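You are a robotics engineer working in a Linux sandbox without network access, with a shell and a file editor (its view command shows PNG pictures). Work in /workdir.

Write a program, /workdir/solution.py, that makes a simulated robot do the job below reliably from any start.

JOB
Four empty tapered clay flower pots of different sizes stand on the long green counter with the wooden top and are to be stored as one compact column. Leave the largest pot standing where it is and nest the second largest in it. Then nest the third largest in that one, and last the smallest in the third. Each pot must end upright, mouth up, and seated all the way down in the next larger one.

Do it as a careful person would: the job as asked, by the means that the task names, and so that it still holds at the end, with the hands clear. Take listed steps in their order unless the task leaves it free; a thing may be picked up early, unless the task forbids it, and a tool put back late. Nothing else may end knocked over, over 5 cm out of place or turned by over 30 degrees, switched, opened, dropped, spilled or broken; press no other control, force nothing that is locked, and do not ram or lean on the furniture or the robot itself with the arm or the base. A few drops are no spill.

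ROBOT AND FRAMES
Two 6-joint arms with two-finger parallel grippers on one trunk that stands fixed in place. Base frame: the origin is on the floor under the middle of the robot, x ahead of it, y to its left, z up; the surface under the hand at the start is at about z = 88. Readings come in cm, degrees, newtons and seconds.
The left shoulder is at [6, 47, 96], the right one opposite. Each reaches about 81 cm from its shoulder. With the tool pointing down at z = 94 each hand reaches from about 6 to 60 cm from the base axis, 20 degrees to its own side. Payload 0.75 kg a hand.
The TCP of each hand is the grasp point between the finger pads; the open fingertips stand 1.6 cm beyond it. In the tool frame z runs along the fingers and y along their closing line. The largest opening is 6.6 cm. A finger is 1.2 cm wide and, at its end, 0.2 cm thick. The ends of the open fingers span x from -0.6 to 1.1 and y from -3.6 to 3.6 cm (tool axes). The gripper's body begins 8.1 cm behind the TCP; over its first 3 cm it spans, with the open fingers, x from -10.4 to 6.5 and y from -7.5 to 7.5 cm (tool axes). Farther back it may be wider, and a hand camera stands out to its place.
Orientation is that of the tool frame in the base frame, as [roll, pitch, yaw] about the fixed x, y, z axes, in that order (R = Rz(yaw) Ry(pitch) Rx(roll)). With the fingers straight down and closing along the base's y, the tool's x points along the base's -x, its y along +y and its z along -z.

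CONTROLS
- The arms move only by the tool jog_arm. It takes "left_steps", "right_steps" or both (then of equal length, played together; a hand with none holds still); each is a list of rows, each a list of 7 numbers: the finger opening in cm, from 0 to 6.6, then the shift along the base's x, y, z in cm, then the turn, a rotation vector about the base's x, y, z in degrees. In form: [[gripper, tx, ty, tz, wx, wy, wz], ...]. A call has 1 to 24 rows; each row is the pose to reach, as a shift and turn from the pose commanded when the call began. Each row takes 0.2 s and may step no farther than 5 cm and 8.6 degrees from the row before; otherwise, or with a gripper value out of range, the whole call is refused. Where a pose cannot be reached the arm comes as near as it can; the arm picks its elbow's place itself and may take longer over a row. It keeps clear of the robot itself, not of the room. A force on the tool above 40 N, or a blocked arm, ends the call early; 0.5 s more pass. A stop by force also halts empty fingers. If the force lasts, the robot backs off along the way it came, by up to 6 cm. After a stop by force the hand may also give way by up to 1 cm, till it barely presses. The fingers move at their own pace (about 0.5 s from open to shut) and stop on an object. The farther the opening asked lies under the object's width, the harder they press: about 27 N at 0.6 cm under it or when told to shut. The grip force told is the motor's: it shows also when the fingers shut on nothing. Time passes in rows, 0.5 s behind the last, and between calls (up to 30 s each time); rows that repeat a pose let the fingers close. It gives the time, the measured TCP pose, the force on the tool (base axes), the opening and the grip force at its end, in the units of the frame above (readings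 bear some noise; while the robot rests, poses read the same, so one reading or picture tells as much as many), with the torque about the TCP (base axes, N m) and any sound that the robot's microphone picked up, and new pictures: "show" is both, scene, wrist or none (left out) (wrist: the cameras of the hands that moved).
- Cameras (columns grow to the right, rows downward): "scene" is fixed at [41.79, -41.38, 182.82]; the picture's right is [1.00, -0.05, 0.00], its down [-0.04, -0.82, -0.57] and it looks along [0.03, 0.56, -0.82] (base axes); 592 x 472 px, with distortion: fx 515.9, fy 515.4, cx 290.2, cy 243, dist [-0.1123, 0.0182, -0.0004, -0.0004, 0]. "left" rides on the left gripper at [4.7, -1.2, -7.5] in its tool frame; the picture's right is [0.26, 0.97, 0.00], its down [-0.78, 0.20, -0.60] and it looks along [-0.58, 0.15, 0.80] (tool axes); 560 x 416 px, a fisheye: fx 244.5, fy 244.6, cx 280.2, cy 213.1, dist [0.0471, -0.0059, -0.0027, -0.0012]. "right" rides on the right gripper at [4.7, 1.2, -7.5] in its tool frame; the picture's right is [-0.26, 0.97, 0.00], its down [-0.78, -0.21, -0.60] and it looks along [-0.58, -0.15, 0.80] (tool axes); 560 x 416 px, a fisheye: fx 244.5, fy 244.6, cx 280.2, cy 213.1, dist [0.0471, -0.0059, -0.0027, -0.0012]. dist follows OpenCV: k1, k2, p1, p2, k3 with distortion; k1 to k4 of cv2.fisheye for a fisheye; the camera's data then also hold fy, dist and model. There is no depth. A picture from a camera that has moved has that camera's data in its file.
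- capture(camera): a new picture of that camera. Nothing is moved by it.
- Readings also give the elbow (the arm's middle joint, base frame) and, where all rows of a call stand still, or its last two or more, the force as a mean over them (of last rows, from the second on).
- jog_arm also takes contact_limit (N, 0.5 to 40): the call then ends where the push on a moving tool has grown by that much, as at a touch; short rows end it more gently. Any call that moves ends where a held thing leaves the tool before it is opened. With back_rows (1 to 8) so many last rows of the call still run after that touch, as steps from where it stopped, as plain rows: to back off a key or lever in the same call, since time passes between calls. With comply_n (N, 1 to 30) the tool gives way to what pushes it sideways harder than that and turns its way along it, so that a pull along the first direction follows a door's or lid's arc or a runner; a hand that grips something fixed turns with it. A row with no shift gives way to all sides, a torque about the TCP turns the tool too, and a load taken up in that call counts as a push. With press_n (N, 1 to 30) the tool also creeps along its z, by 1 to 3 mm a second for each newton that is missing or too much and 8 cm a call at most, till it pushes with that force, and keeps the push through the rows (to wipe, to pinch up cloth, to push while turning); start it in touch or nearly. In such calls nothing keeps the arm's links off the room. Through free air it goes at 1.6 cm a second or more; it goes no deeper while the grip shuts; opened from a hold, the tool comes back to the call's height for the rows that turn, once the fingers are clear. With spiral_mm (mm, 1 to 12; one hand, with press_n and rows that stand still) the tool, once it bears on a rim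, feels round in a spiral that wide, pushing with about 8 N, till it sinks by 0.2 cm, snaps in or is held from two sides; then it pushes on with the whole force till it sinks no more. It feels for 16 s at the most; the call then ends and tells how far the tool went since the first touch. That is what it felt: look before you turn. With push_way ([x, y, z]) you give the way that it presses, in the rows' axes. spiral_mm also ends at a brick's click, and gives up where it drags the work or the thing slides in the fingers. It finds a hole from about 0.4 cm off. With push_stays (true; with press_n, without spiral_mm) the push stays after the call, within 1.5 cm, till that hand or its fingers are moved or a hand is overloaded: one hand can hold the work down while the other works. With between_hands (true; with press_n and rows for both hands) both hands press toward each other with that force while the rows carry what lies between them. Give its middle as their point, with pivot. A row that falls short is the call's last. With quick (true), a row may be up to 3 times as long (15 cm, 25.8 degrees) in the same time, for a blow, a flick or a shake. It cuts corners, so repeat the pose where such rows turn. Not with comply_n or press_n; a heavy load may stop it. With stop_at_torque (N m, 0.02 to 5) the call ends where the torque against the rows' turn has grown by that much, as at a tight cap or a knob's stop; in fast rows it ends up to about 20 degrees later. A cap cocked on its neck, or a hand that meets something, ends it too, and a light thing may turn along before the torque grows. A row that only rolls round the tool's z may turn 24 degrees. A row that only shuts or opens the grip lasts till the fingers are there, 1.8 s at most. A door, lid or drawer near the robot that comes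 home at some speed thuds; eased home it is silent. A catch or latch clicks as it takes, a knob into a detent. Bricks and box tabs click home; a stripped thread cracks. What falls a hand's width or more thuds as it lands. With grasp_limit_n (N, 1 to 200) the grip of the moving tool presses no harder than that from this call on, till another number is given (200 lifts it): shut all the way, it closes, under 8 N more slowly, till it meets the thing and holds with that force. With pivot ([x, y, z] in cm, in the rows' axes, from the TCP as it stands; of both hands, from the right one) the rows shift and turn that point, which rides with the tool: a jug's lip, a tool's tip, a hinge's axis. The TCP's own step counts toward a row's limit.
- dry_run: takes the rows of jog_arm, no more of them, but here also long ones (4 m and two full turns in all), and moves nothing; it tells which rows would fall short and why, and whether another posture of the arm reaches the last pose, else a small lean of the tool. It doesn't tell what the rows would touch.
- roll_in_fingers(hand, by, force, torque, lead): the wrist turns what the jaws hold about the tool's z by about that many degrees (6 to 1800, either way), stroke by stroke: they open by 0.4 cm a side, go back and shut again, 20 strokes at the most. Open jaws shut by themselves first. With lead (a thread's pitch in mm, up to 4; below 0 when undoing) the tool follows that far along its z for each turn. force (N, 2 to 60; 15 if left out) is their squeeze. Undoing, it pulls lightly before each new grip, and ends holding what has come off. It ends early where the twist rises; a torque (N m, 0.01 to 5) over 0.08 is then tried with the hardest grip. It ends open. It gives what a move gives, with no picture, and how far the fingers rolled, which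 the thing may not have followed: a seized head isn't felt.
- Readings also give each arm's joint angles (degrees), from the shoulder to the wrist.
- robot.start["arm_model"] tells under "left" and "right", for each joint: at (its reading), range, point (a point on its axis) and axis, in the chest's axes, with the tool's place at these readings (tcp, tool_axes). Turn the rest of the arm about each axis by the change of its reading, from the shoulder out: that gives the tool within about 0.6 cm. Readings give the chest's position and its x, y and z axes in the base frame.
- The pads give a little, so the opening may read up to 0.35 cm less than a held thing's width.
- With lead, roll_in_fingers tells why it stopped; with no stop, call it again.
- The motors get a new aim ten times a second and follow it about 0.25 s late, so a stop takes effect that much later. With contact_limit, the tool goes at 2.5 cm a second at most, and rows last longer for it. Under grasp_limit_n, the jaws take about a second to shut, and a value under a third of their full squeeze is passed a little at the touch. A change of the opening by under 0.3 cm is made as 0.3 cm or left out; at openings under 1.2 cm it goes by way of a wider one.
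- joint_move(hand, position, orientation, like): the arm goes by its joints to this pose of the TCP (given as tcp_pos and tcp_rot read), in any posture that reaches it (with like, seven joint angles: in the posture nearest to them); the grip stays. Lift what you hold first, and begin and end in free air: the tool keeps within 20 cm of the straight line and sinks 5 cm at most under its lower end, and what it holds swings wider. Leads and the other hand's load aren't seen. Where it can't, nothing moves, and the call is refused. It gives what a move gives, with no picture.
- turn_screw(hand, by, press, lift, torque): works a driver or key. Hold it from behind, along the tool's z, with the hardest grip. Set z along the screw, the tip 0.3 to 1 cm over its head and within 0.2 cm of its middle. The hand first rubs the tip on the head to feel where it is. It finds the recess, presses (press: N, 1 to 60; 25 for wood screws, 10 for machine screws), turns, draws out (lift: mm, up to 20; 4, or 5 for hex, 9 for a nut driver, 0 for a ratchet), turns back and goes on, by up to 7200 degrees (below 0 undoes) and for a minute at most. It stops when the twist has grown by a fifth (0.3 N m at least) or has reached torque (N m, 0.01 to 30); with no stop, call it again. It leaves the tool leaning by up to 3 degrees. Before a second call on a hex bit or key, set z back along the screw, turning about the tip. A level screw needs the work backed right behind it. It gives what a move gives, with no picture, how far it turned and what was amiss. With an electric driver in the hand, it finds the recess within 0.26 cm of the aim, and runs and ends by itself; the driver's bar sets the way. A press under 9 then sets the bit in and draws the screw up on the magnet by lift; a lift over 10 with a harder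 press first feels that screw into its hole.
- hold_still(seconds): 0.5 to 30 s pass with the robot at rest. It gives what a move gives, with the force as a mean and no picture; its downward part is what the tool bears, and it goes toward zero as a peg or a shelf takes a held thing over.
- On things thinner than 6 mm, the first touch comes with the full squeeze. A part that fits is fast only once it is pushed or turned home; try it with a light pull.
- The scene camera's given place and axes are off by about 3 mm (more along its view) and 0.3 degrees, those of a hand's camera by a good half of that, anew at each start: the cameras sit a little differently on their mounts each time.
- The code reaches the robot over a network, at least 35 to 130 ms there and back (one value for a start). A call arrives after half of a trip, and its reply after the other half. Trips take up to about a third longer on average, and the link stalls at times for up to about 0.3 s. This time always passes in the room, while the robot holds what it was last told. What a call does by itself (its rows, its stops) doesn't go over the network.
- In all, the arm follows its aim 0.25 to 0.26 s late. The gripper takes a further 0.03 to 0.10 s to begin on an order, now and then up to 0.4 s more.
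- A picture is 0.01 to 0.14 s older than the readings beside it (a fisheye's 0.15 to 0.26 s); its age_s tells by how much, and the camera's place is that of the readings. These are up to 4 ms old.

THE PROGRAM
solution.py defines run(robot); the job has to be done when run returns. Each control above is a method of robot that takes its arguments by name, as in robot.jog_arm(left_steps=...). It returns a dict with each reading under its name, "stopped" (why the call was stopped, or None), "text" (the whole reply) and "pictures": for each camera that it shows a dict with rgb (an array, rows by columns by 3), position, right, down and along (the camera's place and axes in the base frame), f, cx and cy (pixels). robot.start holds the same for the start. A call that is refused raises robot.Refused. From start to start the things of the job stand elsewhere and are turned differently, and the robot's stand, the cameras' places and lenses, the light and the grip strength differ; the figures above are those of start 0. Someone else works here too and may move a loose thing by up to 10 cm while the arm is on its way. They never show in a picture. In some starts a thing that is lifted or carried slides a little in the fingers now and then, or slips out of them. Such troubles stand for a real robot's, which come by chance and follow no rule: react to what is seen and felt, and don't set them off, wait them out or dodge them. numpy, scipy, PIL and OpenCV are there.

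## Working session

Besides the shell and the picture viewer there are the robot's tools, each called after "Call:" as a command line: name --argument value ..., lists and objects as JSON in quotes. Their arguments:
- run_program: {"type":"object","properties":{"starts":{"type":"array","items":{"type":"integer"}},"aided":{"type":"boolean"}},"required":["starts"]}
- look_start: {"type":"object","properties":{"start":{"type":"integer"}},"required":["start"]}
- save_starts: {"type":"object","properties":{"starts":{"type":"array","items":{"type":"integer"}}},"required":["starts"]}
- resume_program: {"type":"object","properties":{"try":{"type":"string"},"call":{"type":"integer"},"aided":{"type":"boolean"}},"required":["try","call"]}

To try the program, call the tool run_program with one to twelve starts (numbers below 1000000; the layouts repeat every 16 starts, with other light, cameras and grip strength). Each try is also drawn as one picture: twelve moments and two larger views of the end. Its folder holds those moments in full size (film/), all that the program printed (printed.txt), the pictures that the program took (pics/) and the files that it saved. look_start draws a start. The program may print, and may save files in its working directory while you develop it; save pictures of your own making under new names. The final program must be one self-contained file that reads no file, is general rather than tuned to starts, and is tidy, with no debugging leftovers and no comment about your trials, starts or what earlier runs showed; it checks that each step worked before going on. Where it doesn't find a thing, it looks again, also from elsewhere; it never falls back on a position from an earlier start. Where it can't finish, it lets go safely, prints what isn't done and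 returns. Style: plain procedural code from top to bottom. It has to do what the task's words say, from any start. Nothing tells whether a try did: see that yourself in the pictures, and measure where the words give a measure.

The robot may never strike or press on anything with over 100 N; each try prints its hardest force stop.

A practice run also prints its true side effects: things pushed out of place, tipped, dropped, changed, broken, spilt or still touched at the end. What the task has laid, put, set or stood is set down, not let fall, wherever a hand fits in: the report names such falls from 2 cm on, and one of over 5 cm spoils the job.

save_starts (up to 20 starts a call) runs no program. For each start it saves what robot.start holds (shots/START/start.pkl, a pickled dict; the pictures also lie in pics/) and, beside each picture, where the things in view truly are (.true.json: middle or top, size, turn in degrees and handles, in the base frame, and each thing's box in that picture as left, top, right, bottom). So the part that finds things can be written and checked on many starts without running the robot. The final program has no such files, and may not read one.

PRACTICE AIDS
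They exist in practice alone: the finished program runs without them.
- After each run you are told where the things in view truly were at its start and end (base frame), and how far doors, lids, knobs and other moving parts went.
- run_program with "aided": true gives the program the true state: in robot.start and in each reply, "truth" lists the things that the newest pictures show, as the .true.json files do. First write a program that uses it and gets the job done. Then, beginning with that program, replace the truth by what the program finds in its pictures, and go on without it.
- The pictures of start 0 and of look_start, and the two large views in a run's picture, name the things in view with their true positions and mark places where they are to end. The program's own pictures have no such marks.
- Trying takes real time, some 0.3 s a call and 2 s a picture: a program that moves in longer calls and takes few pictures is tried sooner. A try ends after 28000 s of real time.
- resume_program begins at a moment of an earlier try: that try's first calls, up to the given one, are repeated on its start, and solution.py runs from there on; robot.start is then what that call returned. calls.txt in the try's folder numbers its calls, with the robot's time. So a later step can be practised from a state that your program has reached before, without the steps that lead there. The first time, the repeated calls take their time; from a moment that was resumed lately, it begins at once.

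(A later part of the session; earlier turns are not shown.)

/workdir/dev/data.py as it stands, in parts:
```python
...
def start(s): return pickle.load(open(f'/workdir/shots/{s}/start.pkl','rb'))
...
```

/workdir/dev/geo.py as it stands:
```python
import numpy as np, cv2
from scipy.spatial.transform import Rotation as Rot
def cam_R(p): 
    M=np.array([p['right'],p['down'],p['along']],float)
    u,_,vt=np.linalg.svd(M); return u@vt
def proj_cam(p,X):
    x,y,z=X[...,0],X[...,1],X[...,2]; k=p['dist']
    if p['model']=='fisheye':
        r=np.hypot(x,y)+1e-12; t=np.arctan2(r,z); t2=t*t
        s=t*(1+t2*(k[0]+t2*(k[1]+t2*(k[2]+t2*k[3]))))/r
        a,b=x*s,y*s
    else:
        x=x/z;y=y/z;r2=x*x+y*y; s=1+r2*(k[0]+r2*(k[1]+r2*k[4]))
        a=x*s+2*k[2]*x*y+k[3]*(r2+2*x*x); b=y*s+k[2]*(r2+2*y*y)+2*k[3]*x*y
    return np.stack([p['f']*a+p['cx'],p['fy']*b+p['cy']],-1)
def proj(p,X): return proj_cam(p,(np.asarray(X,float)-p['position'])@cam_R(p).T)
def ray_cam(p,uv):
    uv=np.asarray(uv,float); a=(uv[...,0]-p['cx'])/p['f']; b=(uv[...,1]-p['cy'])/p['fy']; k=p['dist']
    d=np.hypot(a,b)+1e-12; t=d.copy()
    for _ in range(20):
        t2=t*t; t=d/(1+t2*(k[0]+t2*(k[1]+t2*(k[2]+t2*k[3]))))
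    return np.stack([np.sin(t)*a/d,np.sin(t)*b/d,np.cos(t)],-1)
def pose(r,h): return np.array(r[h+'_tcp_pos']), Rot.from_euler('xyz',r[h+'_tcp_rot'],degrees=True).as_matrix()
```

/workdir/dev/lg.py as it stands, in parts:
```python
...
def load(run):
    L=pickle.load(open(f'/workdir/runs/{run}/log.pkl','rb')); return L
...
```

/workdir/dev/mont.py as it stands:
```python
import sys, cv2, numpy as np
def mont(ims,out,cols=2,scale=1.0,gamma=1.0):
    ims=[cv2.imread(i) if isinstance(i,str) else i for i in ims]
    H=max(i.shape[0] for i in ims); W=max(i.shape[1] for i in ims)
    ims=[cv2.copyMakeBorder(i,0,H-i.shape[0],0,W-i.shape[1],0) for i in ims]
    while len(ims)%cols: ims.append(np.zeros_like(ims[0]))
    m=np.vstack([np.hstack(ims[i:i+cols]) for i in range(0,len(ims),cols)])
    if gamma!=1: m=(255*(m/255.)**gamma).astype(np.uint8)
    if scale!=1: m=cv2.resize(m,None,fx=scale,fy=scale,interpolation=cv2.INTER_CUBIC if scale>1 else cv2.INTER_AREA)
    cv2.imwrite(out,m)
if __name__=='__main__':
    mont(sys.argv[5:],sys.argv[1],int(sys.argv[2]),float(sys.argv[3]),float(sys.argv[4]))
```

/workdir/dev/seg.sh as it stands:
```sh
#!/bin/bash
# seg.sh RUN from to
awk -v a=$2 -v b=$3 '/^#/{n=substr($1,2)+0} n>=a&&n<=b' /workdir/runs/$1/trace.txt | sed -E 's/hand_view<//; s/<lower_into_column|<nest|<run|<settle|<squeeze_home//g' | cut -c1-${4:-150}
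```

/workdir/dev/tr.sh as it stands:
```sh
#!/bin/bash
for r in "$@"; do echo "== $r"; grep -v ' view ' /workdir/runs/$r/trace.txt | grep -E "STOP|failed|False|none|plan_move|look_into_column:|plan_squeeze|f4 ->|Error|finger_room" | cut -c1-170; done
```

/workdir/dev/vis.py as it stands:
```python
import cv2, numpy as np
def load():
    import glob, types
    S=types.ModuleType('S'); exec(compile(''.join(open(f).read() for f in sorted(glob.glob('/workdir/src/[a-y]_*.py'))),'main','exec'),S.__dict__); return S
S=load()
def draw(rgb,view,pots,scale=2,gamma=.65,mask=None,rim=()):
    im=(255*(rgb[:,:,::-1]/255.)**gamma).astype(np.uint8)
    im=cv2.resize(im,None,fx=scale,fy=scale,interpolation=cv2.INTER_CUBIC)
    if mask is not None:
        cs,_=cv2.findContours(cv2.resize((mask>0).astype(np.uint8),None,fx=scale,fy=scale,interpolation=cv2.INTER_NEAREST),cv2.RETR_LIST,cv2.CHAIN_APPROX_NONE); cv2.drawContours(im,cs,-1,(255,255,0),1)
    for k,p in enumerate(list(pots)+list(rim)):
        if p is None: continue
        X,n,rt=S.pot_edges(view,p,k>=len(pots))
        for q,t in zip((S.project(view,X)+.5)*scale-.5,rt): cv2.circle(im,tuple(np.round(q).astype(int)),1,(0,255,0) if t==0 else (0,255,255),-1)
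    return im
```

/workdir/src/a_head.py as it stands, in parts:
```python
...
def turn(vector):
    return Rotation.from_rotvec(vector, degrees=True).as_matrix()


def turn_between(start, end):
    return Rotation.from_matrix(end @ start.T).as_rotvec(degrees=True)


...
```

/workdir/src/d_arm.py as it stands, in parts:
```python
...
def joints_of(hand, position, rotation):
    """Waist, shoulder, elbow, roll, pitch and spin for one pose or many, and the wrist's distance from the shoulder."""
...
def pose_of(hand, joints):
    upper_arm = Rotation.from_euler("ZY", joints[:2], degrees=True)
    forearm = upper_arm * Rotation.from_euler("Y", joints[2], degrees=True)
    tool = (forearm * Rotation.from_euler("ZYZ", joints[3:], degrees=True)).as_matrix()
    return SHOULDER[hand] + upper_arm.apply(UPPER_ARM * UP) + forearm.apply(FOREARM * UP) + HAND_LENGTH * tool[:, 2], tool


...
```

```bash
cd /workdir && cat > dev/t_col.py <<'E'
import pickle,sys,numpy as np
for r in sys.argv[1:]:
    L=pickle.load(open(f'/workdir/runs/{r}/log.pkl','rb')); last=None; print(r)
    for i,e in enumerate(L):
        if e[0]=='view' and e[4]:
            P={round(t['size'][0]):t for t in e[4] if t['name']=='clay pot' and 'centre' in t}
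            if 11 not in P: continue
            c=np.r_[P[11]['centre'],P[11]['yaw']]
            if last is not None and (np.abs(c-last)>[.25,.25,.25,4]).any(): print(' ',e[1],i,e[5].replace('hand_view<',''),np.round(c-last,1))
            last=c
E
python dev/t_col.py 011_start13 011_start3 011_start6; dev/tr.sh 011_start13 011_start3 | head -70
```

```text
011_start13
  76 109 check<lower_into_column [1. 0. 0. 5.]
  86 120 look_into_column<settle [1.1 0.2 0.  8. ]
  123 173 check<lower_into_column [ 0.8  0.5  0.5 -1. ]
  132 184 look_into_column<settle [ -0.7  -2.6  -0.5 -21. ]
  143 203 close_in<squeeze_home [ 0.5 -0.1  0.4 -2. ]
  162 232 look_from<search [-0.4  0.2 -0.4  0. ]
011_start3
  58 84 check<lower_into_column [ 0.4  0.2  0.1 -1. ]
  68 96 look_into_column<settle [ 0.3  0.7 -0.1  9. ]
  109 159 check<lower_into_column [1.1 1.  0.  3. ]
  119 172 look_into_column<settle [0.9 1.3 0.  3. ]
011_start6
  31 42 look_into_column<settle [ 0.3  0.2  0.  -1. ]
  53 73 look_into_column<settle [ 0.5  0.2  0.  -6. ]
  80 114 look_into_column<settle [ 0.3  0.3  0.  -7. ]
  103 151 close_in<squeeze_home [ 0.3  0.   0.1 -2. ]
  107 156 close_in<squeeze_home [ 0.2 -0.5 -0.1  7. ]
== 011_start13
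#5 plan_move: 9.0 right t21 s1 c7 nest True goal [48.6 -15.2 97.6]
#26 finger_room: 0.31
#35 look_into_column: 9.0 [-0.01 -0.08 -0.30] true [0.2 -0.1 -0.3] t1 dyaw 10
#35 plan_squeeze: way 82 aside 0 tilt 35
#46 set_fingers: 0.0 f4 -> 1.06 lean [-0.4 -0.1 0.1]
#52 look_into_column: 9.0 [-0.13 -0.00 -0.87] true [0.0 0.0 -0.9] t0 dyaw 0
#52 plan_move: 7.0 right t21 s1 c7 nest True goal [48.8 -14.3 95.9]
#76 finger_room: -0.00
#86 look_into_column: 7.0 [-0.10 -0.01 -1.95] true [0.1 0.0 -2.1] t0 dyaw 0
#86 plan_move: 6.0 right t21 s1 c7 nest True goal [51.0 -14.0 96.0]
#123 finger_room: -2.07
#124 STOP None | clock: 204.5 left_tcp_pos: [29.98, 46.99, 116.49] left_tcp_rot: [179.9, -0.6, -179.9] left_contact_force: [-1.1, -0.1, 0.1] left_ft_torque: [0.0, 0.0, -0
#124 reach: failed miss [-4.4 -3.4 -1.9] lower_into_column<nest<run
#125 STOP None | clock: 209.7 left_tcp_pos: [29.98, 46.99, 116.49] left_tcp_rot: [179.9, -0.6, -179.9] left_contact_force: [0.5, 0.2, 0.0] left_ft_torque: [-0.01, 0.02, -
#127 STOP None | clock: 213.5 left_tcp_pos: [29.98, 46.99, 116.49] left_tcp_rot: [179.9, -0.6, -179.9] left_contact_force: [0.0, -0.7, 0.2] left_ft_torque: [-0.01, 0.01, 
#127 reach: failed miss [-2.4 -4.1 -1.3] rise<let_go<lower_into_column
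#136 look_into_column: 6.0 [-0.47 -0.60 -0.85] true [0.0 0.0 -1.2] t0 dyaw 0
#136 plan_squeeze: way 52 aside 22 tilt 40
#138 STOP None | clock: 235.4 left_tcp_pos: [29.98, 46.99, 116.49] left_tcp_rot: [179.9, -0.6, -179.9] left_contact_force: [0.0, -0.3, -0.5] left_ft_torque: [-0.02, 0.03,
#138 reach: failed miss [-9.6 1.2 16.9] travel<squeeze_home<settle
#138 travel: failed
#143 close_in: False
#144 STOP None | clock: 247.6 left_tcp_pos: [29.98, 46.99, 116.49] left_tcp_rot: [179.9, -0.6, -179.9] left_contact_force: [-0.1, 0.0, -0.6] left_ft_torque: [0.0, 0.03, 0
#144 reach: failed miss [-34.2 -12.4 25.6] rise<squeeze_home<settle
#147 STOP None | clock: 253.0 left_tcp_pos: [29.98, 46.99, 116.49] left_tcp_rot: [179.9, -0.6, -179.9] left_contact_force: [0.2, -0.6, 0.1] left_ft_torque: [-0.01, 0.0, 0
#147 reach: failed miss [-35.3 -20.9 18.5] travel<look_into_column<settle
#147 travel: failed
#149 STOP None | clock: 256.3 left_tcp_pos: [29.98, 46.99, 116.49] left_tcp_rot: [179.9, -0.6, -179.9] left_contact_force: [0.5, -0.2, 0.0] left_ft_torque: [-0.02, -0.01,
#149 reach: failed miss [-34.9 -21.4 15.7] travel<look_into_column<settle
#149 travel: failed
#151 STOP None | clock: 260.2 left_tcp_pos: [29.98, 46.99, 116.49] left_tcp_rot: [179.9, -0.6, -179.9] left_contact_force: [-0.4, -0.5, 0.2] left_ft_torque: [-0.03, -0.04
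#151 reach: failed miss [-37.4 -25.2 19.5] travel<look_into_column<settle
#151 travel: failed
#152 look_into_column: 6.0 none
#152 settle: False
#153 standing_pots: none
#154 STOP None | clock: 262.8 left_tcp_pos: [29.98, 46.99, 116.49] left_tcp_rot: [179.9, -0.6, -179.9] left_contact_force: [0.5, -0.1, 0.7] left_ft_torque: [0.04, 0.01, 0
#154 reach: failed miss [-14.0 0.9 12.7] travel<park<search
#154 travel: failed
#155 standing_pots: none
#157 STOP None | clock: 267.6 left_tcp_pos: [29.98, 46.99, 116.49] left_tcp_rot: [179.9, -0.6, -179.9] left_contact_force: [0.2, -0.1, 0.5] left_ft_torque: [0.02, 0.01, 0
#157 reach: failed miss [-11.3 -16.6 8.4] travel<look_from<search
#157 travel: failed
#158 standing_pots: none
#159 STOP None | clock: 269.4 left_tcp_pos: [29.98, 46.99, 116.49] left_tcp_rot: [179.9, -0.6, -179.9] left_contact_force: [0.5, -0.1, -0.3] left_ft_torque: [-0.02, 0.02,
#159 reach: failed miss [-9.6 1.6 12.3] travel<park<look_from
#159 travel: failed
#162 standing_pots: none
#166 STOP None | clock: 283.8 left_tcp_pos: [28.26, 44.85, 113.6] left_tcp_rot: [-179.9, 14.1, 179.9] left_contact_force: [5.5, 1.5, 4.1] left_ft_torque: [-0.06, 0.39, -0
#166 reach: failed miss [-22.2 -14.6 12.8] travel<look_from<search
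#166 travel: failed
#167 standing_pots: none
#169 STOP None | clock: 287.2 left_tcp_pos: [28.26, 44.85, 113.61] left_tcp_rot: [-179.9, 14.2, 179.8] left_contact_force: [5.0, 0.6, 3.8] left_ft_torque: [0.0, 0.35, -0.
#169 reach: failed miss [-5.2 -24.5 6.4] travel<look_from<search
#169 travel: failed
#170 standing_pots: none
#170 nest: False
#171 STOP None | clock: 288.9 left_tcp_pos: [28.25, 44.85, 113.61] left_tcp_rot: [-179.9, 14.2, 179.8] left_contact_force: [4.6, -2.1, 3.9] left_ft_torque: [-0.04, 0.29, 
#171 reach: failed miss [-9.0 8.0 10.6] travel<park<run
#171 travel: failed
== 011_start3
#5 plan_move: 9.0 left t36 s-1 c13 nest True goal [47.7 -1.5 97.6]
#27 finger_room: 0.53
#34 look_into_column: 9.0 [0.03 -0.01 -0.93] true [0.0 0.0 -0.9] t0 dyaw 0
#34 plan_move: 7.0 right t30 s1 c14 nest True goal [47.5 -2.1 96.9]
#58 finger_room: 0.76
#68 look_into_column: 7.0 [-0.11 -0.32 -1.75] true [0.0 0.0 -2.1] t0 dyaw 0
#68 plan_squeeze: way 71 aside 45 tilt 45
#82 set_fingers: 0.0 f4 -> 2.28 lean [4.2 0.5 -3.0]
```

```bash
cd /workdir && dev/seg.sh 011_start13 66 86 230; dev/seg.sh 011_start13 108 128 230
```

```text
bash: dev/seg.sh: Permission denied
bash: dev/seg.sh: Permission denied
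```

```bash
cd /workdir && ls -l dev/*.sh; bash dev/seg.sh 011_start13 66 86 200; bash dev/seg.sh 011_start13 108 128 200
```

```text
-rw-r--r-- 1 agent agent 220 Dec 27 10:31 dev/seg.sh
-rwxr-xr-x 1 agent agent 208 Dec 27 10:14 dev/tr.sh
#67 view 93 pick tcp [55.5 -27.2 96.8] open 0.38  11:[48.5 -14.2 92.9]t0y13 9:[48.5 -14.2 92.9]t0y-32 7:[56.4 -30.0 93.0]t0y93 6:[39.9 -38.2 90.7]t0y-70
     fit 7 follow<pick at [56.50 -30.09 95.97] d [-0.22 0.04 0.07] ax [-0.3 0.1] m 1.00 n 72 0.1s
#67 pick: True
#69 view 96 check tcp [44.7 -22.7 107.2] open 0.38  11:[48.5 -14.2 92.9]t0y13 9:[48.5 -14.2 92.9]t0y-32 7:[46.6 -24.8 103.4]t5y110 6:[39.9 -38.2 90.7]t0y-70
     fit 7 follow<check at [46.43 -25.10 106.36] d [-0.12 0.02 0.11] ax [-3.6 -3.5] m 0.97 n 70 0.1s
     fit 11 sight<check at [49.22 -13.83 97.19] d [0.45 0.44 0.05] ax [0.8 1.2] m 0.89 n 59 0.1s
#72 view 101 check tcp [46.9 -11.9 106.9] open 0.38  11:[48.5 -14.2 92.9]t0y13 9:[48.5 -14.2 92.9]t0y-32 7:[49.0 -13.8 103.2]t10y111 6:[39.9 -38.2 90.7]t0y-70
     fit 7 follow<check at [48.27 -14.22 106.38] d [-0.41 0.03 0.26] ax [-4.6 -9.6] m 0.81 n 57 0.2s
     fit 11 sight<check at [49.13 -14.10 97.15] d [-0.18 -0.40 -0.19] ax [-0.7 -0.6] m 0.96 n 63 0.1s
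#74 view 105 check tcp [46.9 -12.6 101.9] open 0.38  11:[48.5 -14.2 92.9]t0y13 9:[48.5 -14.2 92.9]t0y-32 7:[49.4 -14.5 98.4]t7y120 6:[39.9 -38.2 90.7]t0y-70
     fit 7 follow<check at [48.23 -14.70 101.86] d [-0.40 0.03 0.26] ax [-1.9 -3.8] m 0.80 n 55 0.1s
     fit 11 sight<check at [48.84 -14.20 97.29] d [-0.21 -0.04 0.15] ax [0.1 -0.2] m 0.88 n 60 0.1s
#76 view 109 check tcp [47.1 -12.2 98.6] open 0.38  11:[49.5 -14.2 92.9]t0y18 9:[49.5 -14.2 92.9]t0y-27 7:[49.7 -14.1 95.2]t6y123 6:[39.9 -38.2 90.7]t0y-70
     fit 11 sight<check at [49.80 -14.33 97.52] d [0.95 -0.12 0.22] ax [-0.2 -0.4] m 0.88 n 58 0.2s
#76 finger_room: -0.00
#81 set_fingers: 1.3 f200 -> 1.27 lean [-0.1 -1.5 0.0]
#86 view 120 look_into_column tcp [49.0 -14.9 107.1] open 3.0  11:[50.6 -14.0 92.9]t0y26 9:[50.7 -14.0 92.9]t0y-19 7:[50.7 -14.0 92.6]t0y116 6:[39.9 -38.2 90.7]t0y-70
     fit 11 look_into_column at [51.10 -14.08 97.23] d [1.31 0.26 -0.30] ax [-1.1 0.2] m 0.92 n 97 0.1s
     fit 7 find_rim<look_into_column at [51.28 -13.94 94.77] d [0.13 0.14 -0.21] ax [-0.2 1.0] m 0.89 n 68 0.0s
     fit 7 find_rim<look_into_column at [51.04 -14.09 95.28] d [-0.09 -0.01 -0.71] ax [2.1 1.7] m 0.90 n 70 0.0s
     fit 11 sight<look_into_column at [51.08 -14.07 97.27] d [1.28 0.26 -0.26] ax [-0.6 0.8] m 0.93 n 99 0.1s
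#86 look_into_column: 7.0 [-0.10 -0.01 -1.95] true [0.1 0.0 -2.1] t0 dyaw 0
#86 settle: True
#86 nest: True
#86 plan_move: 6.0 right t21 s1 c7 nest True goal [51.0 -14.0 96.0]
#108 set_fingers: 0.0 f200 -> 0.6 lean [-0.2 -1.1 0.1]
#110 view 153 pick tcp [39.1 -35.7 96.3] open 0.6  11:[50.6 -14.0 92.9]t0y26 9:[50.7 -14.0 92.9]t0y-19 7:[50.7 -14.0 92.6]t0y116 6:[40.3 -38.1 92.9]t3y-58
     fit 6 follow<pick at [40.25 -38.06 95.35] d [0.42 0.39 0.17] ax [-0.3 3.7] m 0.97 n 66 0.1s
#110 pick: True
#112 view 156 check tcp [46.1 -23.0 105.7] open 0.6  11:[50.6 -14.0 92.9]t0y26 9:[50.7 -14.0 92.9]t0y-19 7:[50.7 -14.0 92.6]t0y116 6:[47.9 -24.6 102.1]t4y-42
     fit 6 follow<check at [47.86 -24.89 104.48] d [0.01 0.00 -0.02] ax [-2.3 -3.3] m 0.98 n 67 0.1s
     fit 11 sight<check at [51.25 -13.73 97.19] d [0.25 0.24 -0.06] ax [0.6 1.1] m 0.81 n 51 0.1s
#115 view 161 check tcp [48.9 -12.3 106.5] open 0.6  11:[50.6 -14.0 92.9]t0y26 9:[50.7 -14.0 92.9]t0y-19 7:[50.7 -14.0 92.6]t0y116 6:[51.0 -13.7 103.0]t10y-41
     fit 6 follow<check at [50.81 -14.12 105.35] d [0.01 -0.08 -0.04] ax [-7.0 -7.9] m 0.72 n 51 0.2s
     fit 11 sight<check at [51.14 -14.08 97.16] d [-0.15 -0.43 -0.15] ax [-1.0 -0.1] m 0.93 n 78 0.1s
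#119 view 167 check tcp [48.8 -12.6 102.0] open 0.58  11:[50.6 -14.0 92.9]t0y26 9:[50.7 -14.0 92.9]t0y-19 7:[50.7 -14.0 92.6]t0y116 6:[50.7 -14.2 98.5]t4y-38
     fit 6 follow<check at [50.52 -14.35 100.91] d [-0.18 0.09 0.06] ax [-1.1 0.6] m 0.74 n 53 0.3s
     fit 11 sight<check at [50.87 -14.14 97.38] d [-0.15 -0.04 0.25] ax [0.7 -0.0] m 0.87 n 69 0.1s
#123 view 173 check tcp [49.2 -12.1 100.2] open 0.48  11:[51.4 -13.5 93.4]t8y25 9:[51.4 -13.5 93.3]t8y-20 7:[51.3 -13.5 93.0]t8y115 6:[51.7 -13.3 97.4]t27y-37
     fit 6 follow<check at [51.10 -14.09 98.90] d [0.19 0.01 -0.16] ax [-8.4 0.0] m 0.65 n 48 0.2s
     fit 11 sight<check at [51.96 -13.41 98.17] d [1.06 0.73 0.77] ax [6.0 3.8] m 0.87 n 60 0.1s
#123 finger_room: -2.07
#124 STOP None | clock: 204.5 left_tcp_pos: [29.98, 46.99, 116.49] left_tcp_rot: [179.9, -0.6, -179.9] left_contact_force: [-1.1, -0.1, 0.1] left_ft_torque: [0.0, 0.0, -0.02] left_opening: 6.6 left_gr
#124 reach: failed miss [-4.4 -3.4 -1.9] lower_into_column
#125 STOP None | clock: 209.7 left_tcp_pos: [29.98, 46.99, 116.49] left_tcp_rot: [179.9, -0.6, -179.9] left_contact_force: [0.5, 0.2, 0.0] left_ft_torque: [-0.01, 0.02, -0.02] left_opening: 6.6 left_g
#126 set_fingers: 1.3 f200 -> 1.44 lean [-0.3 -5.6 0.1]
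#127 STOP None | clock: 213.5 left_tcp_pos: [29.98, 46.99, 116.49] left_tcp_rot: [179.9, -0.6, -179.9] left_contact_force: [0.0, -0.7, 0.2] left_ft_torque: [-0.01, 0.01, -0.04] left_opening: 6.6 left_
#127 reach: failed miss [-2.4 -4.1 -1.3] rise<let_go
```

```bash
cd /workdir && chmod +x dev/seg.sh && cat > dev/calls.py <<'E'
import pickle,sys,numpy as np
np.set_printoptions(suppress=True,precision=1,linewidth=220)
L=pickle.load(open(f'/workdir/runs/{sys.argv[1]}/log.pkl','rb')); a,b=int(sys.argv[2]),int(sys.argv[3])
for e in L:
    if e[0]=='call' and a<=e[1]<=b:
        k,o=e[3],e[4]; h='left' if 'left_steps' in k else 'right'; rows=k.get(h+'_steps')
        print(e[1],e[2],h[0],len(rows) if rows else '',np.array(rows[-1]) if rows else '','->',np.array(o[h+'_tcp_pos']),np.array(o[h+'_tcp_rot']),'F',np.array(o[h+'_contact_force']),'J',np.array(o[h+'_joint angles']),o[h+'_opening'],o['stopped'] or '')
        if len(sys.argv)>4: print('    ',o['text'][o['text'].find('chest axes'):][60:])
E
python dev/calls.py 011_start13 116 128 t
```

```text
116 jog_arm r 10 [ 0.  -0.1 -0.2 -4.6 -6.1  3.9  2.7] -> [ 48.8 -12.5 100.9] [ 179.1   23.3 -142. ] F [15.9 13.   3. ] J [38.7 22.9  0.  71.   0.7 62.8  0.3] 0.58 
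     0]]
117 jog_arm r 6 [ 0.  -0.   0.   1.   0.6 -0.7  0.1] -> [ 48.7 -12.6 102.5] [ 178.9   24.9 -141.7] F [ 3.1  3.7 -0.1] J [38.5 21.4  0.  70.7  1.1 63.1 -0.3] 0.58 
     0]]
118 jog_arm r 5 [ 0.   0.1  0.1 -0.7 -0.5  0.5 -0.3] -> [ 48.8 -12.6 102. ] [ 179.1   24.1 -142.2] F [-0.5 -0.4 -2.5] J [38.6 22.1  0.  70.5  0.6 63.4  0.4] 0.58 
     0]]
120 jog_arm r 8 [ 0.   0.6  0.5 -2.  -2.9  5.3 -2.1] -> [ 49.4 -11.7 101.4] [ 178.1   19.9 -144.3] F [10.8  9.6 13.2] J [38.8 27.5  0.  61.9  0.9 70.7  2.6] 0.58 
     0.0, 1.0]]
121 jog_arm r 6 [ 0.  -0.1 -0.4 -1.5 -1.1  1.4 -0.4] -> [ 49.2 -12.2 100.2] [ 178.4   18.5 -144.6] F [-1.7 -0.2  5.9] J [38.7 27.5  0.  63.9  0.7 70.1  2.8] 0.48 
     0.0, 1.0]]
122 jog_arm r 5 [ 0.   0.2  0.1 -0.2 -0.1  0.4  0. ] -> [ 49.2 -12.1 100.2] [ 178.2   18.2 -144.7] F [ 1.   3.3 12.7] J [38.6 28.   0.  63.   0.8 70.8  2.9] 0.48 
     0.0, 1.0]]
124 jog_arm r 13 [  0.    2.9   1.4  -0.5 -16.9  24.2 -20.2] -> [ 47.8 -14.1  97.8] [-177.5   -9.7 -164.1] F [-3.9 -0.1 12.4] J [ 37.8  57.1   0.   13.    1.5 119.9  22.2] 0.43 
     01, 0.0002, 1.0]]
125 jog_arm r 24 [ 0.   4.4  3.4  1.  -0.9  0.9 -0.8] -> [ 47.7 -13.9  97.7] [-177.7   -9.9 -165. ] F [-9.7 -3.3 20.7] J [ 37.8  56.3   0.   14.9   1.9 118.9  23.3] 0.46 
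     03, 0.0003, 1.0]]
126 jog_arm r 3 [1.3 0.  0.  0.  0.  0.  0. ] -> [ 47.3 -13.7  97.4] [-177.5  -10.8 -164.8] F [-0.1  7.2 27.1] J [ 38.1  57.    0.   14.2   2.2 119.7  23.5] 1.44 
     05, 0.0004, 1.0]]
127 jog_arm r 10 [ 1.3  0.4  0.3  4.5 -2.3  3.3 -0. ] -> [ 45.3 -17.5 100.6] [-173.5  -17.6 -167.4] F [-13.8  -9.7  -7.3] J [ 36.5  50.2   0.   22.6   1.3 125.9  23.4] 1.34 
     0]]
128 jog_arm r 3 [3. 0. 0. 0. 0. 0. 0.] -> [ 45.3 -17.5 100.7] [-173.7  -17.4 -167.3] F [-14.1 -10.   -6.2] J [ 36.4  50.3   0.   22.1   1.4 126.1  23.4] 3.05 
     0]]
```

```bash
cd /workdir && cat dev/t_lag.py dev/t_tr2.py dev/track.py; python dev/calls.py 011_start13 60 82
```

```text
from lg import *
from scipy.spatial.transform import Rotation as Ro
def rp(o,h): return np.array(o[h+'_tcp_pos']),Ro.from_euler('xyz',o[h+'_tcp_rot'],degrees=True).as_matrix()
def collect(run):
    L=load(run); st=run.split('start')[1]; import os
    s=pickle.load(open(f'/workdir/shots/{st}/start.pkl','rb')); cmd={h:rp(s,h) for h in S.HANDS}; last={h:rp(s,h) for h in S.HANDS}; out=[]
    for e in L:
        if e[0]!='call' or e[2]!='jog_arm': continue
        k,o=e[3],e[4]; h='left' if 'left_steps' in k else 'right'; rows=np.array(k[h+'_steps'])
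        P=[(cmd[h][0]+r[1:4],S.turn(r[4:])@cmd[h][1]) for r in rows]
        if o['stopped'] or 'out of reach' in o['text']:
            cmd[h]=last[h]=rp(o,h); continue
        J=np.array([S.joints_of(h,*p)[0] for p in P]); j0=S.joints_of(h,*last[h])[0]; j1=S.joints_of(h,*rp(o,h))[0]
        if len(J)>4 and np.allclose(rows[-2],rows[-3]) and np.abs(rows[:,1:]).max()>0:
            p=rp(o,h); out.append(dict(h=h,n=e[1],lead=J[-2]-J[-1],hold=J[-2],end=J[-1],j0=j0,j1=j1,op=o[h+'_opening'],r=S.gap(p[0]-10*p[1][:,2],S.SHOULDER[h]),J=J))
        cmd[h]=P[-1]; last[h]=rp(o,h)
    return out
if __name__=='__main__':
  for run in sys.argv[1:]:
    D=collect(run)
    for h in S.HANDS:
        o=f'{run} {h:5}'
        for j in (0,1,2,4):
            o+=f' | j{j}'
            for s in (1,-1):
                x=[d['hold'][j]-d['j1'][j] for d in D if d['h']==h and s*(d['j1'][j]-d['j0'][j])>.15 and s*(d['hold'][j]-d['J'][:,j]).min()>-.01 and s*(d['J'][:,j]-d['hold'][j]).max()<.01 or (d['h']==h and s*(d['j1'][j]-d['j0'][j])>.15 and (s*(d['J'][:,j]-d['hold'][j])).max()<.01)]
                o+=f' {np.mean(x):5.2f}±{np.std(x):.2f}' if x else '     -     '
        print(o)
import pickle,sys,numpy as np
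from geo import *; from vis import S
SS=[0,2,3,4,5,6,7,9,10,13,15,26]
np.set_printoptions(suppress=True,precision=2,linewidth=200,floatmode='fixed',sign=' ')
rows=[]
for s in SS:
    T=pickle.load(open(f'../runs/007_start{s}/log.pkl','rb'))[1]
    prev=None; pe=np.zeros(6); pd=np.zeros(6)
    for tag,p,R,r in T:
        q=S.joints_of('right',*pose(r,'right'))[0]; g=S.joints_of('right',p,R)[0]
        if prev is not None: rows.append((s,g-prev,q-g,pd))
        if prev is not None: pd=g-prev
        prev=q
D=np.array([r[1] for r in rows]); E=np.array([r[2] for r in rows]); P=np.array([r[3] for r in rows]); SI=np.array([r[0] for r in rows])
for j in range(6):
    o=f'j{j}'
    for lo,hi in ((0,.05),(.05,.15),(.15,.4),(.4,1),(1,4),(4,99)):
        for sg in (1,-1):
            m=(D[:,j]*sg>lo)&(D[:,j]*sg<=hi)
            o+=f' | {sg*hi}: {np.mean(E[m,j]*sg):.2f}±{np.std(E[m,j]):.2f}' if m.sum()>2 else ' | -'
    print(o)
for j in (1,2):
    print(j,[round(float(np.mean((E[:,j]*np.sign(D[:,j]))[(SI==s)&(abs(D[:,j])>.15)])),2) for s in SS])
import pickle,sys,numpy as np
from geo import *
az=np.radians(55); u=np.array([np.cos(az),np.sin(az),0]); v=np.cross([0,0,1],u); B=np.array([u,v,[0,0,1]])
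np.set_printoptions(suppress=True,precision=2,linewidth=200,floatmode='fixed',sign=' ')
Ls=[pickle.load(open(f+'/log.pkl','rb')) for f in sys.argv[1:]]
for rows in zip(*Ls):
    s=f'{rows[0][0]:12s}'
    for tag,p,R,r in rows:
        mp,mR=pose(r,'right')
        s+=f" e{B@(mp-p)} w{np.round(B@Rot.from_matrix(mR@R.T).as_rotvec(degrees=True),1)[1]:5.1f} F{np.round(B@r['right_contact_force']).astype(int)}{'STOP' if r['stopped'] else ''} |"
    print(s)
61 jog_arm r 5 [ 3.   0.2 -0.2  0.2 -0.1 -0.8 -0. ] -> [ 55.3 -27.4  94.7] [-179.7   20.1 -155.9] F [ 6.6  2.1 -0.1] J [21.5 23.2  0.  81.9  0.8 54.9 -3. ] 2.95 
62 jog_arm r 5 [ 3.  -0.2  0.1  0.1  0.2  0.2 -0. ] -> [ 54.9 -27.   94.9] [ 179.9   19.8 -155.9] F [-7.7 -2.  -5.9] J [21.9 22.8  0.  82.1  1.  55.4 -2.7] 2.95 
63 jog_arm r 5 [ 3.   0.2 -0.2 -0.1 -0.  -0.2 -0.1] -> [ 55.2 -27.2  94.8] [-179.9   20.1 -156.1] F [-8.3 -2.  -4.2] J [21.6 23.   0.  81.9  0.9 55.2 -2.8] 2.95 
65 jog_arm r 3 [0. 0. 0. 0. 0. 0. 0.] -> [ 55.3 -27.2  95. ] [ 180.    20.4 -156. ] F [4.9 2.6 2.8] J [21.5 22.9  0.  81.9  1.  54.9 -2.9] 0.38 
66 jog_arm r 7 [ 0.   0.   0.   2.2  0.   0.  -0. ] -> [ 55.5 -27.2  96.8] [ 180.    20.2 -156. ] F [13.   6.   2.4] J [21.5 22.5  0.  78.7  1.1 58.7 -3. ] 0.38 
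68 jog_arm r 13 [  0.  -10.9   4.5   9.9   2.8  -3.8  17.3] -> [ 44.7 -22.7 107.2] [ 179.4   25.  -139.3] F [-2.  -1.9 -4.2] J [ 29.9   2.7   0.   88.1   5.7  64.8 -12.3] 0.38 
70 jog_arm r 14 [ 0.   2.1 10.7 -0.4  3.1 -4.1  0.4] -> [ 46.7 -12.  106.3] [-179.9   29.7 -138.6] F [-7.3 -5.9 -8.4] J [40.6 15.6  0.  73.7  0.4 61.1 -0.9] 0.38 
71 jog_arm r 5 [ 0.   0.1 -0.   0.5  0.5 -0.1 -0. ] -> [ 46.9 -11.9 106.9] [ 179.6   30.3 -138.9] F [6.7 7.2 4.5] J [40.4 15.6  0.  72.7  0.9 61.4 -1.1] 0.38 
73 jog_arm r 12 [ 0.   0.1 -0.4 -5.  -6.6 -0.5  8.7] -> [ 46.9 -12.6 101.9] [-174.9   25.9 -127.3] F [ 0.5 -0.5 -4.7] J [ 39.9  17.4   0.   78.4   0.7  57.8 -11.9] 0.38 
75 jog_arm r 9 [ 0.   0.5  0.4 -3.3 -3.8  1.9  3. ] -> [ 47.1 -12.2  98.6] [-174.6   21.7 -123.9] F [ 0.   0.2 -2. ] J [ 40.   21.8   0.   76.9   0.8  59.  -15.4] 0.38 
77 jog_arm r 8 [ 0.   1.3 -0.2 -1.6  0.  -0.4 -0.2] -> [ 48.2 -12.3  97.7] [-174.6   22.8 -124.4] F [-12.5  -7.3  -4.4] J [ 39.1  22.9   0.   77.3   1.3  56.5 -15.9] 0.38 
78 jog_arm r 6 [ 0.   0.2 -0.1 -0.7 -0.9  0.2  0.3] -> [ 48.4 -12.2  97.7] [-174.1   22.6 -124. ] F [-9.7 -5.3  3.1] J [ 39.1  23.4   0.   76.5   0.9  56.8 -16.2] 0.38 
79 jog_arm r 6 [ 0.  -0.  -0.2 -0.6 -0.5  0.5  0.1] -> [ 48.5 -12.3  97.5] [-174.2   22.8 -124. ] F [0.6 2.4 9.9] J [ 38.9  23.4   0.   76.9   1.1  56.3 -16.4] 0.38 
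80 jog_arm r 9 [ 0.  -0.1 -0.1 -1.4 -0.7  0.5  0. ] -> [ 48.5 -12.2  97.5] [-174.    23.4 -124. ] F [-1.5  1.4 18.5] J [ 39.   23.2   0.   77.5   1.   55.3 -16.3] 0.38 
81 jog_arm r 3 [1.3 0.  0.  0.  0.  0.  0. ] -> [ 48.7 -12.5  97.4] [-173.3   23.1 -123.5] F [-1.1  0.7 17.2] J [ 38.8  23.2   0.   77.5   0.6  55.3 -16.7] 1.27 
82 jog_arm r 9 [ 1.3 -0.4 -0.3  4.5  2.6 -3.  -0. ] -> [ 48.3 -13.2  98.8] [-172.8   23.7 -123.1] F [6.9 6.  1.3] J [ 38.5  20.8   0.   78.7   0.5  55.8 -17.2] 1.3 
```

```bash
cd /workdir/dev && cat > t_tau.py <<'E'
from lg import *
from scipy.spatial.transform import Rotation as Ro
np.set_printoptions(suppress=True,precision=3,linewidth=200)
def rp(o,h): return np.array(o[h+'_tcp_pos']),Ro.from_euler('xyz',o[h+'_tcp_rot'],degrees=True).as_matrix()
def jac(h,q):
    p,R=S.pose_of(h,q); J=[]
    for d in np.eye(6)*.01:
        a,B=S.pose_of(h,q+d); J.append(np.r_[(a-p)/100/np.radians(.01),S.turn_between(R,B)/.01])
    return np.array(J)
def collect(run):
    L=load(run); st=run.split('start')[1]
    s=pickle.load(open(f'/workdir/shots/{st}/start.pkl','rb')); cmd={h:rp(s,h) for h in S.HANDS}; out=[]; bad=set()
    for e in L:
        if e[0]!='call' or e[2]!='jog_arm': continue
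        k,o=e[3],e[4]; h='left' if 'left_steps' in k else 'right'; rows=np.array(k[h+'_steps'])
        if o['stopped'] or 'out of reach' in o['text']: bad.add(h)
        if h in bad: continue
        r=rows[-1]; cmd[h]=(cmd[h][0]+r[1:4],S.turn(r[4:])@cmd[h][1])
        q=S.joints_of(h,*rp(o,h))[0]; c=S.joints_of(h,*cmd[h])[0]
        tau=jac(h,q)@np.r_[o[h+'_contact_force'],o[h+'_ft_torque']]
        out.append(dict(h=h,n=e[1],q=q,d=c-q,tau=tau,op=o[h+'_opening']))
    return out
if __name__=='__main__':
  for run in sys.argv[1:]:
    D=collect(run)
    for h in S.HANDS:
        X=[d for d in D if d['h']==h]
        if len(X)<15: continue
        q=np.array([d['q'] for d in X]); dd=np.array([d['d'] for d in X]); T=np.array([d['tau'] for d in X])
        print(run,h,len(X))
        r=np.radians(q)
        for j in range(6):
            A=np.c_[T[:,j],np.ones(len(X))]; c=np.linalg.lstsq(A,dd[:,j],rcond=None)[0]
            B=np.c_[A,np.sin(r[:,1]),np.sin(r[:,1]+r[:,2]),np.sin(r[:,1]+r[:,2]+r[:,4])]; c2=np.linalg.lstsq(B,dd[:,j],rcond=None)[0]
            print(f'  j{j} sd {dd[:,j].std():.2f} tau sd {T[:,j].std():.2f} fit {c} res {(A@c-dd[:,j]).std():.3f} | {c2} res {(B@c2-dd[:,j]).std():.3f}')
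E
python t_tau.py 011_start13 011_start3 011_start6 011_start8
```

```text
011_start13 right 87
  j0 sd 0.25 tau sd 0.49 fit [0.013 0.315] res 0.255 | [-0.015  2.856 -0.517 -2.623  0.609] res 0.150
  j1 sd 0.61 tau sd 2.40 fit [-0.152 -0.175] res 0.492 | [-0.16   1.579 -0.861 -1.009 -1.116] res 0.423
  j2 sd 0.43 tau sd 3.03 fit [-0.063 -0.736] res 0.389 | [-0.065 -2.592 -1.017  2.239  0.248] res 0.327
  j3 sd 0.46 tau sd 0.23 fit [ 0.127 -0.916] res 0.454 | [-0.133 -7.056 -0.175  7.349 -2.464] res 0.379
  j4 sd 0.36 tau sd 1.50 fit [-0.006  0.028] res 0.357 | [-0.018 -0.722  0.689  0.488 -0.019] res 0.308
  j5 sd 0.52 tau sd 0.06 fit [-1.31   0.697] res 0.518 | [-0.567  8.555 -0.586 -8.474  1.687] res 0.307
011_start3 left 26
  j0 sd 0.60 tau sd 0.51 fit [-0.495 -0.882] res 0.545 | [-0.18   4.111  1.339 -5.531  0.257] res 0.219
  j1 sd 0.62 tau sd 1.27 fit [-0.162 -0.198] res 0.580 | [ -0.016   9.76   -0.749 -10.94    1.295] res 0.254
  j2 sd 0.66 tau sd 2.47 fit [-0.003  0.009] res 0.664 | [ 0.024 -6.512 -1.178  7.935 -1.85 ] res 0.237
  j3 sd 0.82 tau sd 0.18 fit [-0.302  1.825] res 0.821 | [ -0.368  15.332  -0.773 -16.596   5.276] res 0.232
  j4 sd 0.38 tau sd 1.44 fit [-0.177 -0.947] res 0.278 | [-0.144  2.723  0.443 -3.471 -0.775] res 0.237
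  j5 sd 1.17 tau sd 0.04 fit [-11.2    -1.809] res 1.076 | [ -4.105 -16.478   1.815  18.239  -6.441] res 0.299
011_start3 right 76
  j0 sd 0.68 tau sd 0.62 fit [-0.243  0.726] res 0.662 | [-0.101 -1.83  -1.651  3.606 -0.506] res 0.273
  j1 sd 0.88 tau sd 3.36 fit [-0.213 -0.198] res 0.517 | [-0.21   7.248 -0.365 -8.599  2.043] res 0.461
  j2 sd 0.89 tau sd 3.13 fit [-0.071 -0.36 ] res 0.861 | [-0.092 -5.422 -0.862  7.345 -3.291] res 0.535
  j3 sd 0.65 tau sd 0.33 fit [-0.914 -1.468] res 0.575 | [-0.912 -6.028  0.906  5.583 -2.394] res 0.501
  j4 sd 0.85 tau sd 1.47 fit [-0.073 -0.531] res 0.844 | [-0.069  4.032  0.172 -6.144  2.559] res 0.754
  j5 sd 0.68 tau sd 0.06 fit [-2.461  1.402] res 0.658 | [-1.673  7.192 -1.6   -6.893  3.015] res 0.477
011_start6 right 98
  j0 sd 0.20 tau sd 0.57 fit [-0.091  0.227] res 0.189 | [-0.076 -0.238 -0.663  0.509  0.527] res 0.149
  j1 sd 0.60 tau sd 1.55 fit [-0.076 -0.61 ] res 0.590 | [-0.065  2.734  0.427 -1.76  -2.755] res 0.428
  j2 sd 0.43 tau sd 2.77 fit [-0.047 -1.197] res 0.414 | [-0.061  0.919 -1.332 -1.845  0.709] res 0.265
  j3 sd 0.74 tau sd 0.16 fit [-0.118 -1.246] res 0.740 | [ -0.149 -14.99   -0.338  15.626  -1.9  ] res 0.502
  j4 sd 0.31 tau sd 1.65 fit [-0.031  0.68 ] res 0.301 | [-0.028  1.136  0.73  -0.553 -0.511] res 0.269
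  j5 sd 0.70 tau sd 0.07 fit [3.136 1.163] res 0.664 | [  1.539  11.611  -0.476 -12.5     2.959] res 0.418
011_start8 right 39
  j0 sd 0.36 tau sd 0.54 fit [-0.065  0.349] res 0.354 | [-0.037 -9.055 -0.778 10.304 -1.402] res 0.285
  j1 sd 0.85 tau sd 2.82 fit [-0.149 -0.55 ] res 0.739 | [-0.157 -0.599 -0.78   0.4   -0.114] res 0.680
  j2 sd 0.53 tau sd 3.70 fit [-0.045 -0.475] res 0.505 | [-0.055  2.712 -0.457 -2.705 -1.141] res 0.408
  j3 sd 0.37 tau sd 0.33 fit [-0.545 -0.663] res 0.324 | [-0.475  3.968 -0.329 -4.89   1.021] res 0.262
  j4 sd 0.34 tau sd 2.30 fit [ 0.009 -0.112] res 0.341 | [ 0.013 -5.494 -0.491  5.495  0.567] res 0.304
  j5 sd 0.34 tau sd 0.04 fit [-0.642  0.393] res 0.343 | [ -0.289 -13.318  -0.745  14.814  -1.902] res 0.284
```

```bash
cd /workdir/dev && cat > t_tau2.py <<'E'
from t_tau import *
for run in sys.argv[1:]:
    D=collect(run)
    for h in S.HANDS:
        X=[d for d in D if d['h']==h]
        if len(X)<15: continue
        q=np.array([d['q'] for d in X]); dd=np.diff(np.array([d['d'] for d in X]),axis=0); T=np.diff(np.array([d['tau'] for d in X]),axis=0)
        m=np.abs(np.diff(q,axis=0)).max(1)<6
        o=f'{run} {h} {m.sum()}'
        for j in range(6):
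            c=T[m,j]@dd[m,j]/(T[m,j]@T[m,j]); o+=f' | j{j} {c:.3f} sd {dd[m,j].std():.2f} res {(dd[m,j]-c*T[m,j]).std():.2f}'
        print(o)
np.set_printoptions(precision=2,floatmode='fixed',sign=' ')
X=[d for d in collect(sys.argv[1]) if d['h']=='right']
for d in X[:50]: print(d['n'],np.round(d['q'][[0,1,2,4]],1),d['d'],d['tau'][[0,1,2,4]])
E
python t_tau2.py 011_start13 011_start3 011_start6 011_start8
```

```text
011_start13 right 65 | j0 -0.080 sd 0.11 res 0.10 | j1 -0.089 sd 0.51 res 0.47 | j2 -0.027 sd 0.29 res 0.27 | j3 -0.136 sd 0.22 res 0.22 | j4 -0.041 sd 0.19 res 0.17 | j5 -1.436 sd 0.25 res 0.23
011_start3 left 16 | j0 -0.098 sd 0.18 res 0.16 | j1 0.002 sd 0.36 res 0.36 | j2 0.004 sd 0.27 res 0.27 | j3 0.088 sd 0.22 res 0.22 | j4 -0.066 sd 0.33 res 0.30 | j5 -2.063 sd 0.37 res 0.35
011_start3 right 52 | j0 -0.041 sd 0.16 res 0.15 | j1 -0.219 sd 0.77 res 0.49 | j2 -0.058 sd 0.33 res 0.28 | j3 -0.592 sd 0.30 res 0.24 | j4 -0.050 sd 0.29 res 0.28 | j5 -1.969 sd 0.31 res 0.26
011_start6 right 66 | j0 -0.064 sd 0.11 res 0.10 | j1 -0.058 sd 0.42 res 0.40 | j2 -0.028 sd 0.25 res 0.24 | j3 -0.598 sd 0.44 res 0.43 | j4 -0.034 sd 0.24 res 0.23 | j5 -0.648 sd 0.42 res 0.42
011_start8 right 27 | j0 -0.080 sd 0.16 res 0.15 | j1 -0.136 sd 0.81 res 0.65 | j2 -0.030 sd 0.47 res 0.45 | j3 -0.406 sd 0.23 res 0.16 | j4 0.028 sd 0.29 res 0.28 | j5 -1.067 sd 0.20 res 0.19
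2 [  49.00    8.80   60.80  110.90] [-0.01 -0.06  0.09 -0.01 -0.17 -0.01] [-0.22  0.87  1.85  0.50]
3 [ 44.80   2.40  92.70  47.10] [ 0.26 -0.34 -0.66 -0.48  0.81  0.49] [ 0.13  0.77 -0.59 -0.60]
4 [ 45.10   1.70  92.00  48.20] [ 0.24  0.06 -0.70 -0.24  0.73  0.57] [ 0.33  0.84  0.80  0.00]
6 [ 45.10   1.70  91.90  48.20] [ 0.24  0.06 -0.65 -0.30  0.73  0.52] [-0.41  0.66  0.88  0.34]
7 [ 68.40  23.70  73.70  62.50] [ 0.35 -0.49 -0.54 -0.95 -0.32  0.93] [ 0.26  1.56  2.00  0.59]
9 [ 69.20  40.80  52.30  67.00] [ 0.21 -0.49 -0.98 -0.82  0.13  0.34] [-0.16 -0.91 -1.48 -0.66]
10 [ 69.20  40.80  51.60  67.50] [ 0.07 -0.49 -0.88 -0.68  0.23  0.29] [ 0.13 -0.71 -1.92 -1.39]
12 [ 69.10  40.90  57.50  62.40] [ 0.13 -0.45 -1.23 -0.78  0.09  0.62] [-0.30  2.63  4.06  2.02]
13 [ 69.10  41.10  56.80  62.30] [ 0.18 -0.46 -1.13 -0.88  0.15  0.59] [-0.57  1.53  2.15  1.20]
15 [ 69.10  41.10  56.80  62.30] [ 0.20 -0.42 -1.16 -0.97  0.24  0.56] [ 0.45 -0.32  0.95  0.93]
16 [ 69.00  41.10  53.00  66.50] [ 0.26 -0.83 -0.99 -0.86 -0.02  0.60] [-0.12  3.86  4.63  2.07]
18 [ 29.80   8.30  84.40  63.30] [ 0.68  0.42 -0.95 -1.56 -0.26  1.30] [ 0.76  2.31  5.90  2.89]
19 [ 28.80  12.10  74.60  68.60] [ 0.38 -0.74 -0.23 -0.82 -0.55  0.60] [ 0.26  1.78  2.14  0.60]
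21 [ 41.90  24.70  62.40  62.60] [ 0.43 -0.99 -0.08 -1.02 -0.61  0.55] [-0.55  3.50  4.97  2.27]
23 [ 41.60  26.70  66.90  60.30] [ 0.36 -0.80 -0.77 -0.93 -0.13  0.71] [-0.04  1.09  0.36 -0.06]
25 [ 41.40  31.20  66.80  59.60] [ 0.19 -0.91 -0.89 -1.12  0.14  0.50] [-0.03 -0.50 -3.39 -2.07]
27 [ 41.00  31.30  68.70  57.90] [ 0.18 -0.60 -1.05 -1.26 -0.11  0.55] [ 0.28  4.01  5.71  2.50]
28 [ 40.90  32.00  67.70  58.00] [ 0.23 -0.92 -0.41 -0.95 -0.40  0.37] [ 0.10  3.11  4.66  2.07]
29 [ 41.00  31.70  68.50  57.10] [ 0.24 -1.00 -0.49 -0.83  0.17  0.35] [-0.43 -1.77 -5.53 -3.12]
30 [ 41.00  31.50  69.40  56.00] [ 0.20 -0.51 -0.26 -1.16  0.25  0.43] [-0.08 -1.83 -3.30 -1.76]
31 [ 40.90  31.50  69.40  56.00] [ 0.29 -0.52 -0.23 -1.20  0.23  0.53] [-0.10 -0.09 -0.04  0.02]
32 [ 40.70  27.00  69.10  57.50] [ 0.51 -0.59 -0.69 -1.09  0.09  1.01] [ 0.06  0.87  0.65  0.08]
33 [ 40.70  27.00  69.00  57.80] [ 0.48 -0.57 -0.60 -1.05 -0.22  0.97] [-0.35  2.04  3.56  1.65]
34 [ 37.50  35.20  46.00  80.20] [ 0.26 -0.92 -0.32 -0.67  0.05  0.29] [-0.27 -0.42 -1.66 -1.27]
36 [ 37.50  35.20  46.00  80.20] [ 0.27 -0.90 -0.34 -0.67  0.06  0.30] [ 0.26 -0.37 -0.24 -0.09]
37 [ 54.40  38.80  53.00  74.40] [-0.16 -0.48 -1.11 -0.09  0.46  0.13] [-0.48  2.35  3.12  1.53]
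39 [ 50.70  41.70  50.30  71.20] [-0.18 -0.47 -1.16  0.10  0.49 -0.27] [-0.22  1.25  1.49  0.74]
41 [ 50.50  41.90  56.10  66.10] [-0.04 -0.10 -1.84  0.03  0.82 -0.32] [-0.86  2.58  4.40  2.33]
43 [ 50.70  42.30  54.90  66.90] [-0.06  0.03 -1.80  0.12  0.68 -0.10] [-1.99  2.31  4.33  2.51]
44 [ 50.70  42.50  55.10  66.70] [-0.03 -0.04 -1.89  0.09  0.75 -0.43] [-1.05  2.46  4.35  2.40]
46 [ 50.60  42.40  55.00  66.60] [ 0.09  0.03 -1.73  0.05  0.79 -0.29] [-0.01  0.82  0.56  0.12]
47 [ 50.70  42.40  54.90  66.70] [ 0.00  0.04 -1.67  0.26  0.76 -0.41] [-0.84  0.81  2.25  1.49]
48 [ 52.30  40.60  51.90  70.60] [-0.09 -0.60 -1.62  0.15  0.58 -0.19] [-0.20  1.70  1.19  0.49]
49 [ 52.30  40.70  51.70  70.60] [-0.10 -0.65 -1.45  0.10  0.56 -0.28] [-0.34  1.57  1.75  0.95]
50 [ 36.50  28.70  55.70  71.20] [ 0.41 -0.64 -0.66 -0.87  0.17  0.38] [ 0.01 -1.45 -4.14 -2.72]
51 [ 37.40  27.90  57.90  69.40] [ 0.43 -0.69 -0.69 -1.05  0.16  0.73] [ 0.19  1.22  0.76 -0.14]
53 [ 37.40  27.90  57.90  69.40] [ 0.44 -0.68 -0.64 -1.05  0.11  0.75] [-0.10  1.10  0.66 -0.15]
54 [ 20.80  17.40  84.10  57.10] [ 0.65 -0.28 -0.43 -0.99 -0.11  1.16] [-0.10 -0.41 -3.27 -1.87]
56 [ 21.70  33.00  67.30  59.80] [ 0.35 -0.63 -0.68 -1.04 -0.02  0.73] [ 0.38 -0.20 -1.39 -0.94]
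57 [ 21.50  32.40  67.30  59.70] [ 0.38 -0.40 -0.97 -0.88  0.21  0.70] [ 0.18 -1.01 -3.49 -2.18]
59 [ 21.80  34.40  70.50  55.80] [ 0.28 -0.35 -1.31 -1.08  0.26  0.77] [ 0.59  2.29  2.63  0.95]
61 [ 21.50  34.40  70.60  54.90] [ 0.43 -0.57 -1.12 -0.85  0.38  0.89] [-0.24  0.01 -1.76 -1.25]
62 [ 21.90  34.00  70.80  55.40] [ 0.21 -0.39 -1.16 -0.94  0.04  0.84] [ 0.55  2.85  3.84  1.53]
63 [ 21.60  34.20  70.70  55.00] [ 0.23 -0.38 -1.08 -0.81  0.06  0.70] [ 0.61  1.94  3.36  1.49]
65 [ 21.50  34.10  70.60  54.90] [ 0.32 -0.36 -0.93 -1.03  0.18  1.00] [ 0.29 -1.00 -1.92 -0.68]
66 [ 21.50  33.70  67.50  58.60] [ 0.36 -0.83 -0.78 -0.99  0.29  0.97] [ 0.35 -0.76 -3.98 -2.44]
68 [ 29.90  14.00  76.80  64.80] [ 0.43 -0.65 -0.35 -0.84 -0.40  0.52] [-0.23  1.68  2.17  0.89]
70 [ 40.60  26.80  62.50  61.00] [ 0.22 -0.68 -0.87 -0.79 -0.07  0.40] [ 0.17  3.19  4.60  2.11]
71 [ 40.40  26.80  61.50  61.40] [ 0.27 -0.78 -0.52 -0.96 -0.13  0.40] [ 0.58 -0.96 -3.01 -1.74]
73 [ 39.80  28.70  67.10  57.80] [ 0.41 -0.59 -0.85 -0.91 -0.06  0.78] [-0.40  2.14  1.44  0.03]
```

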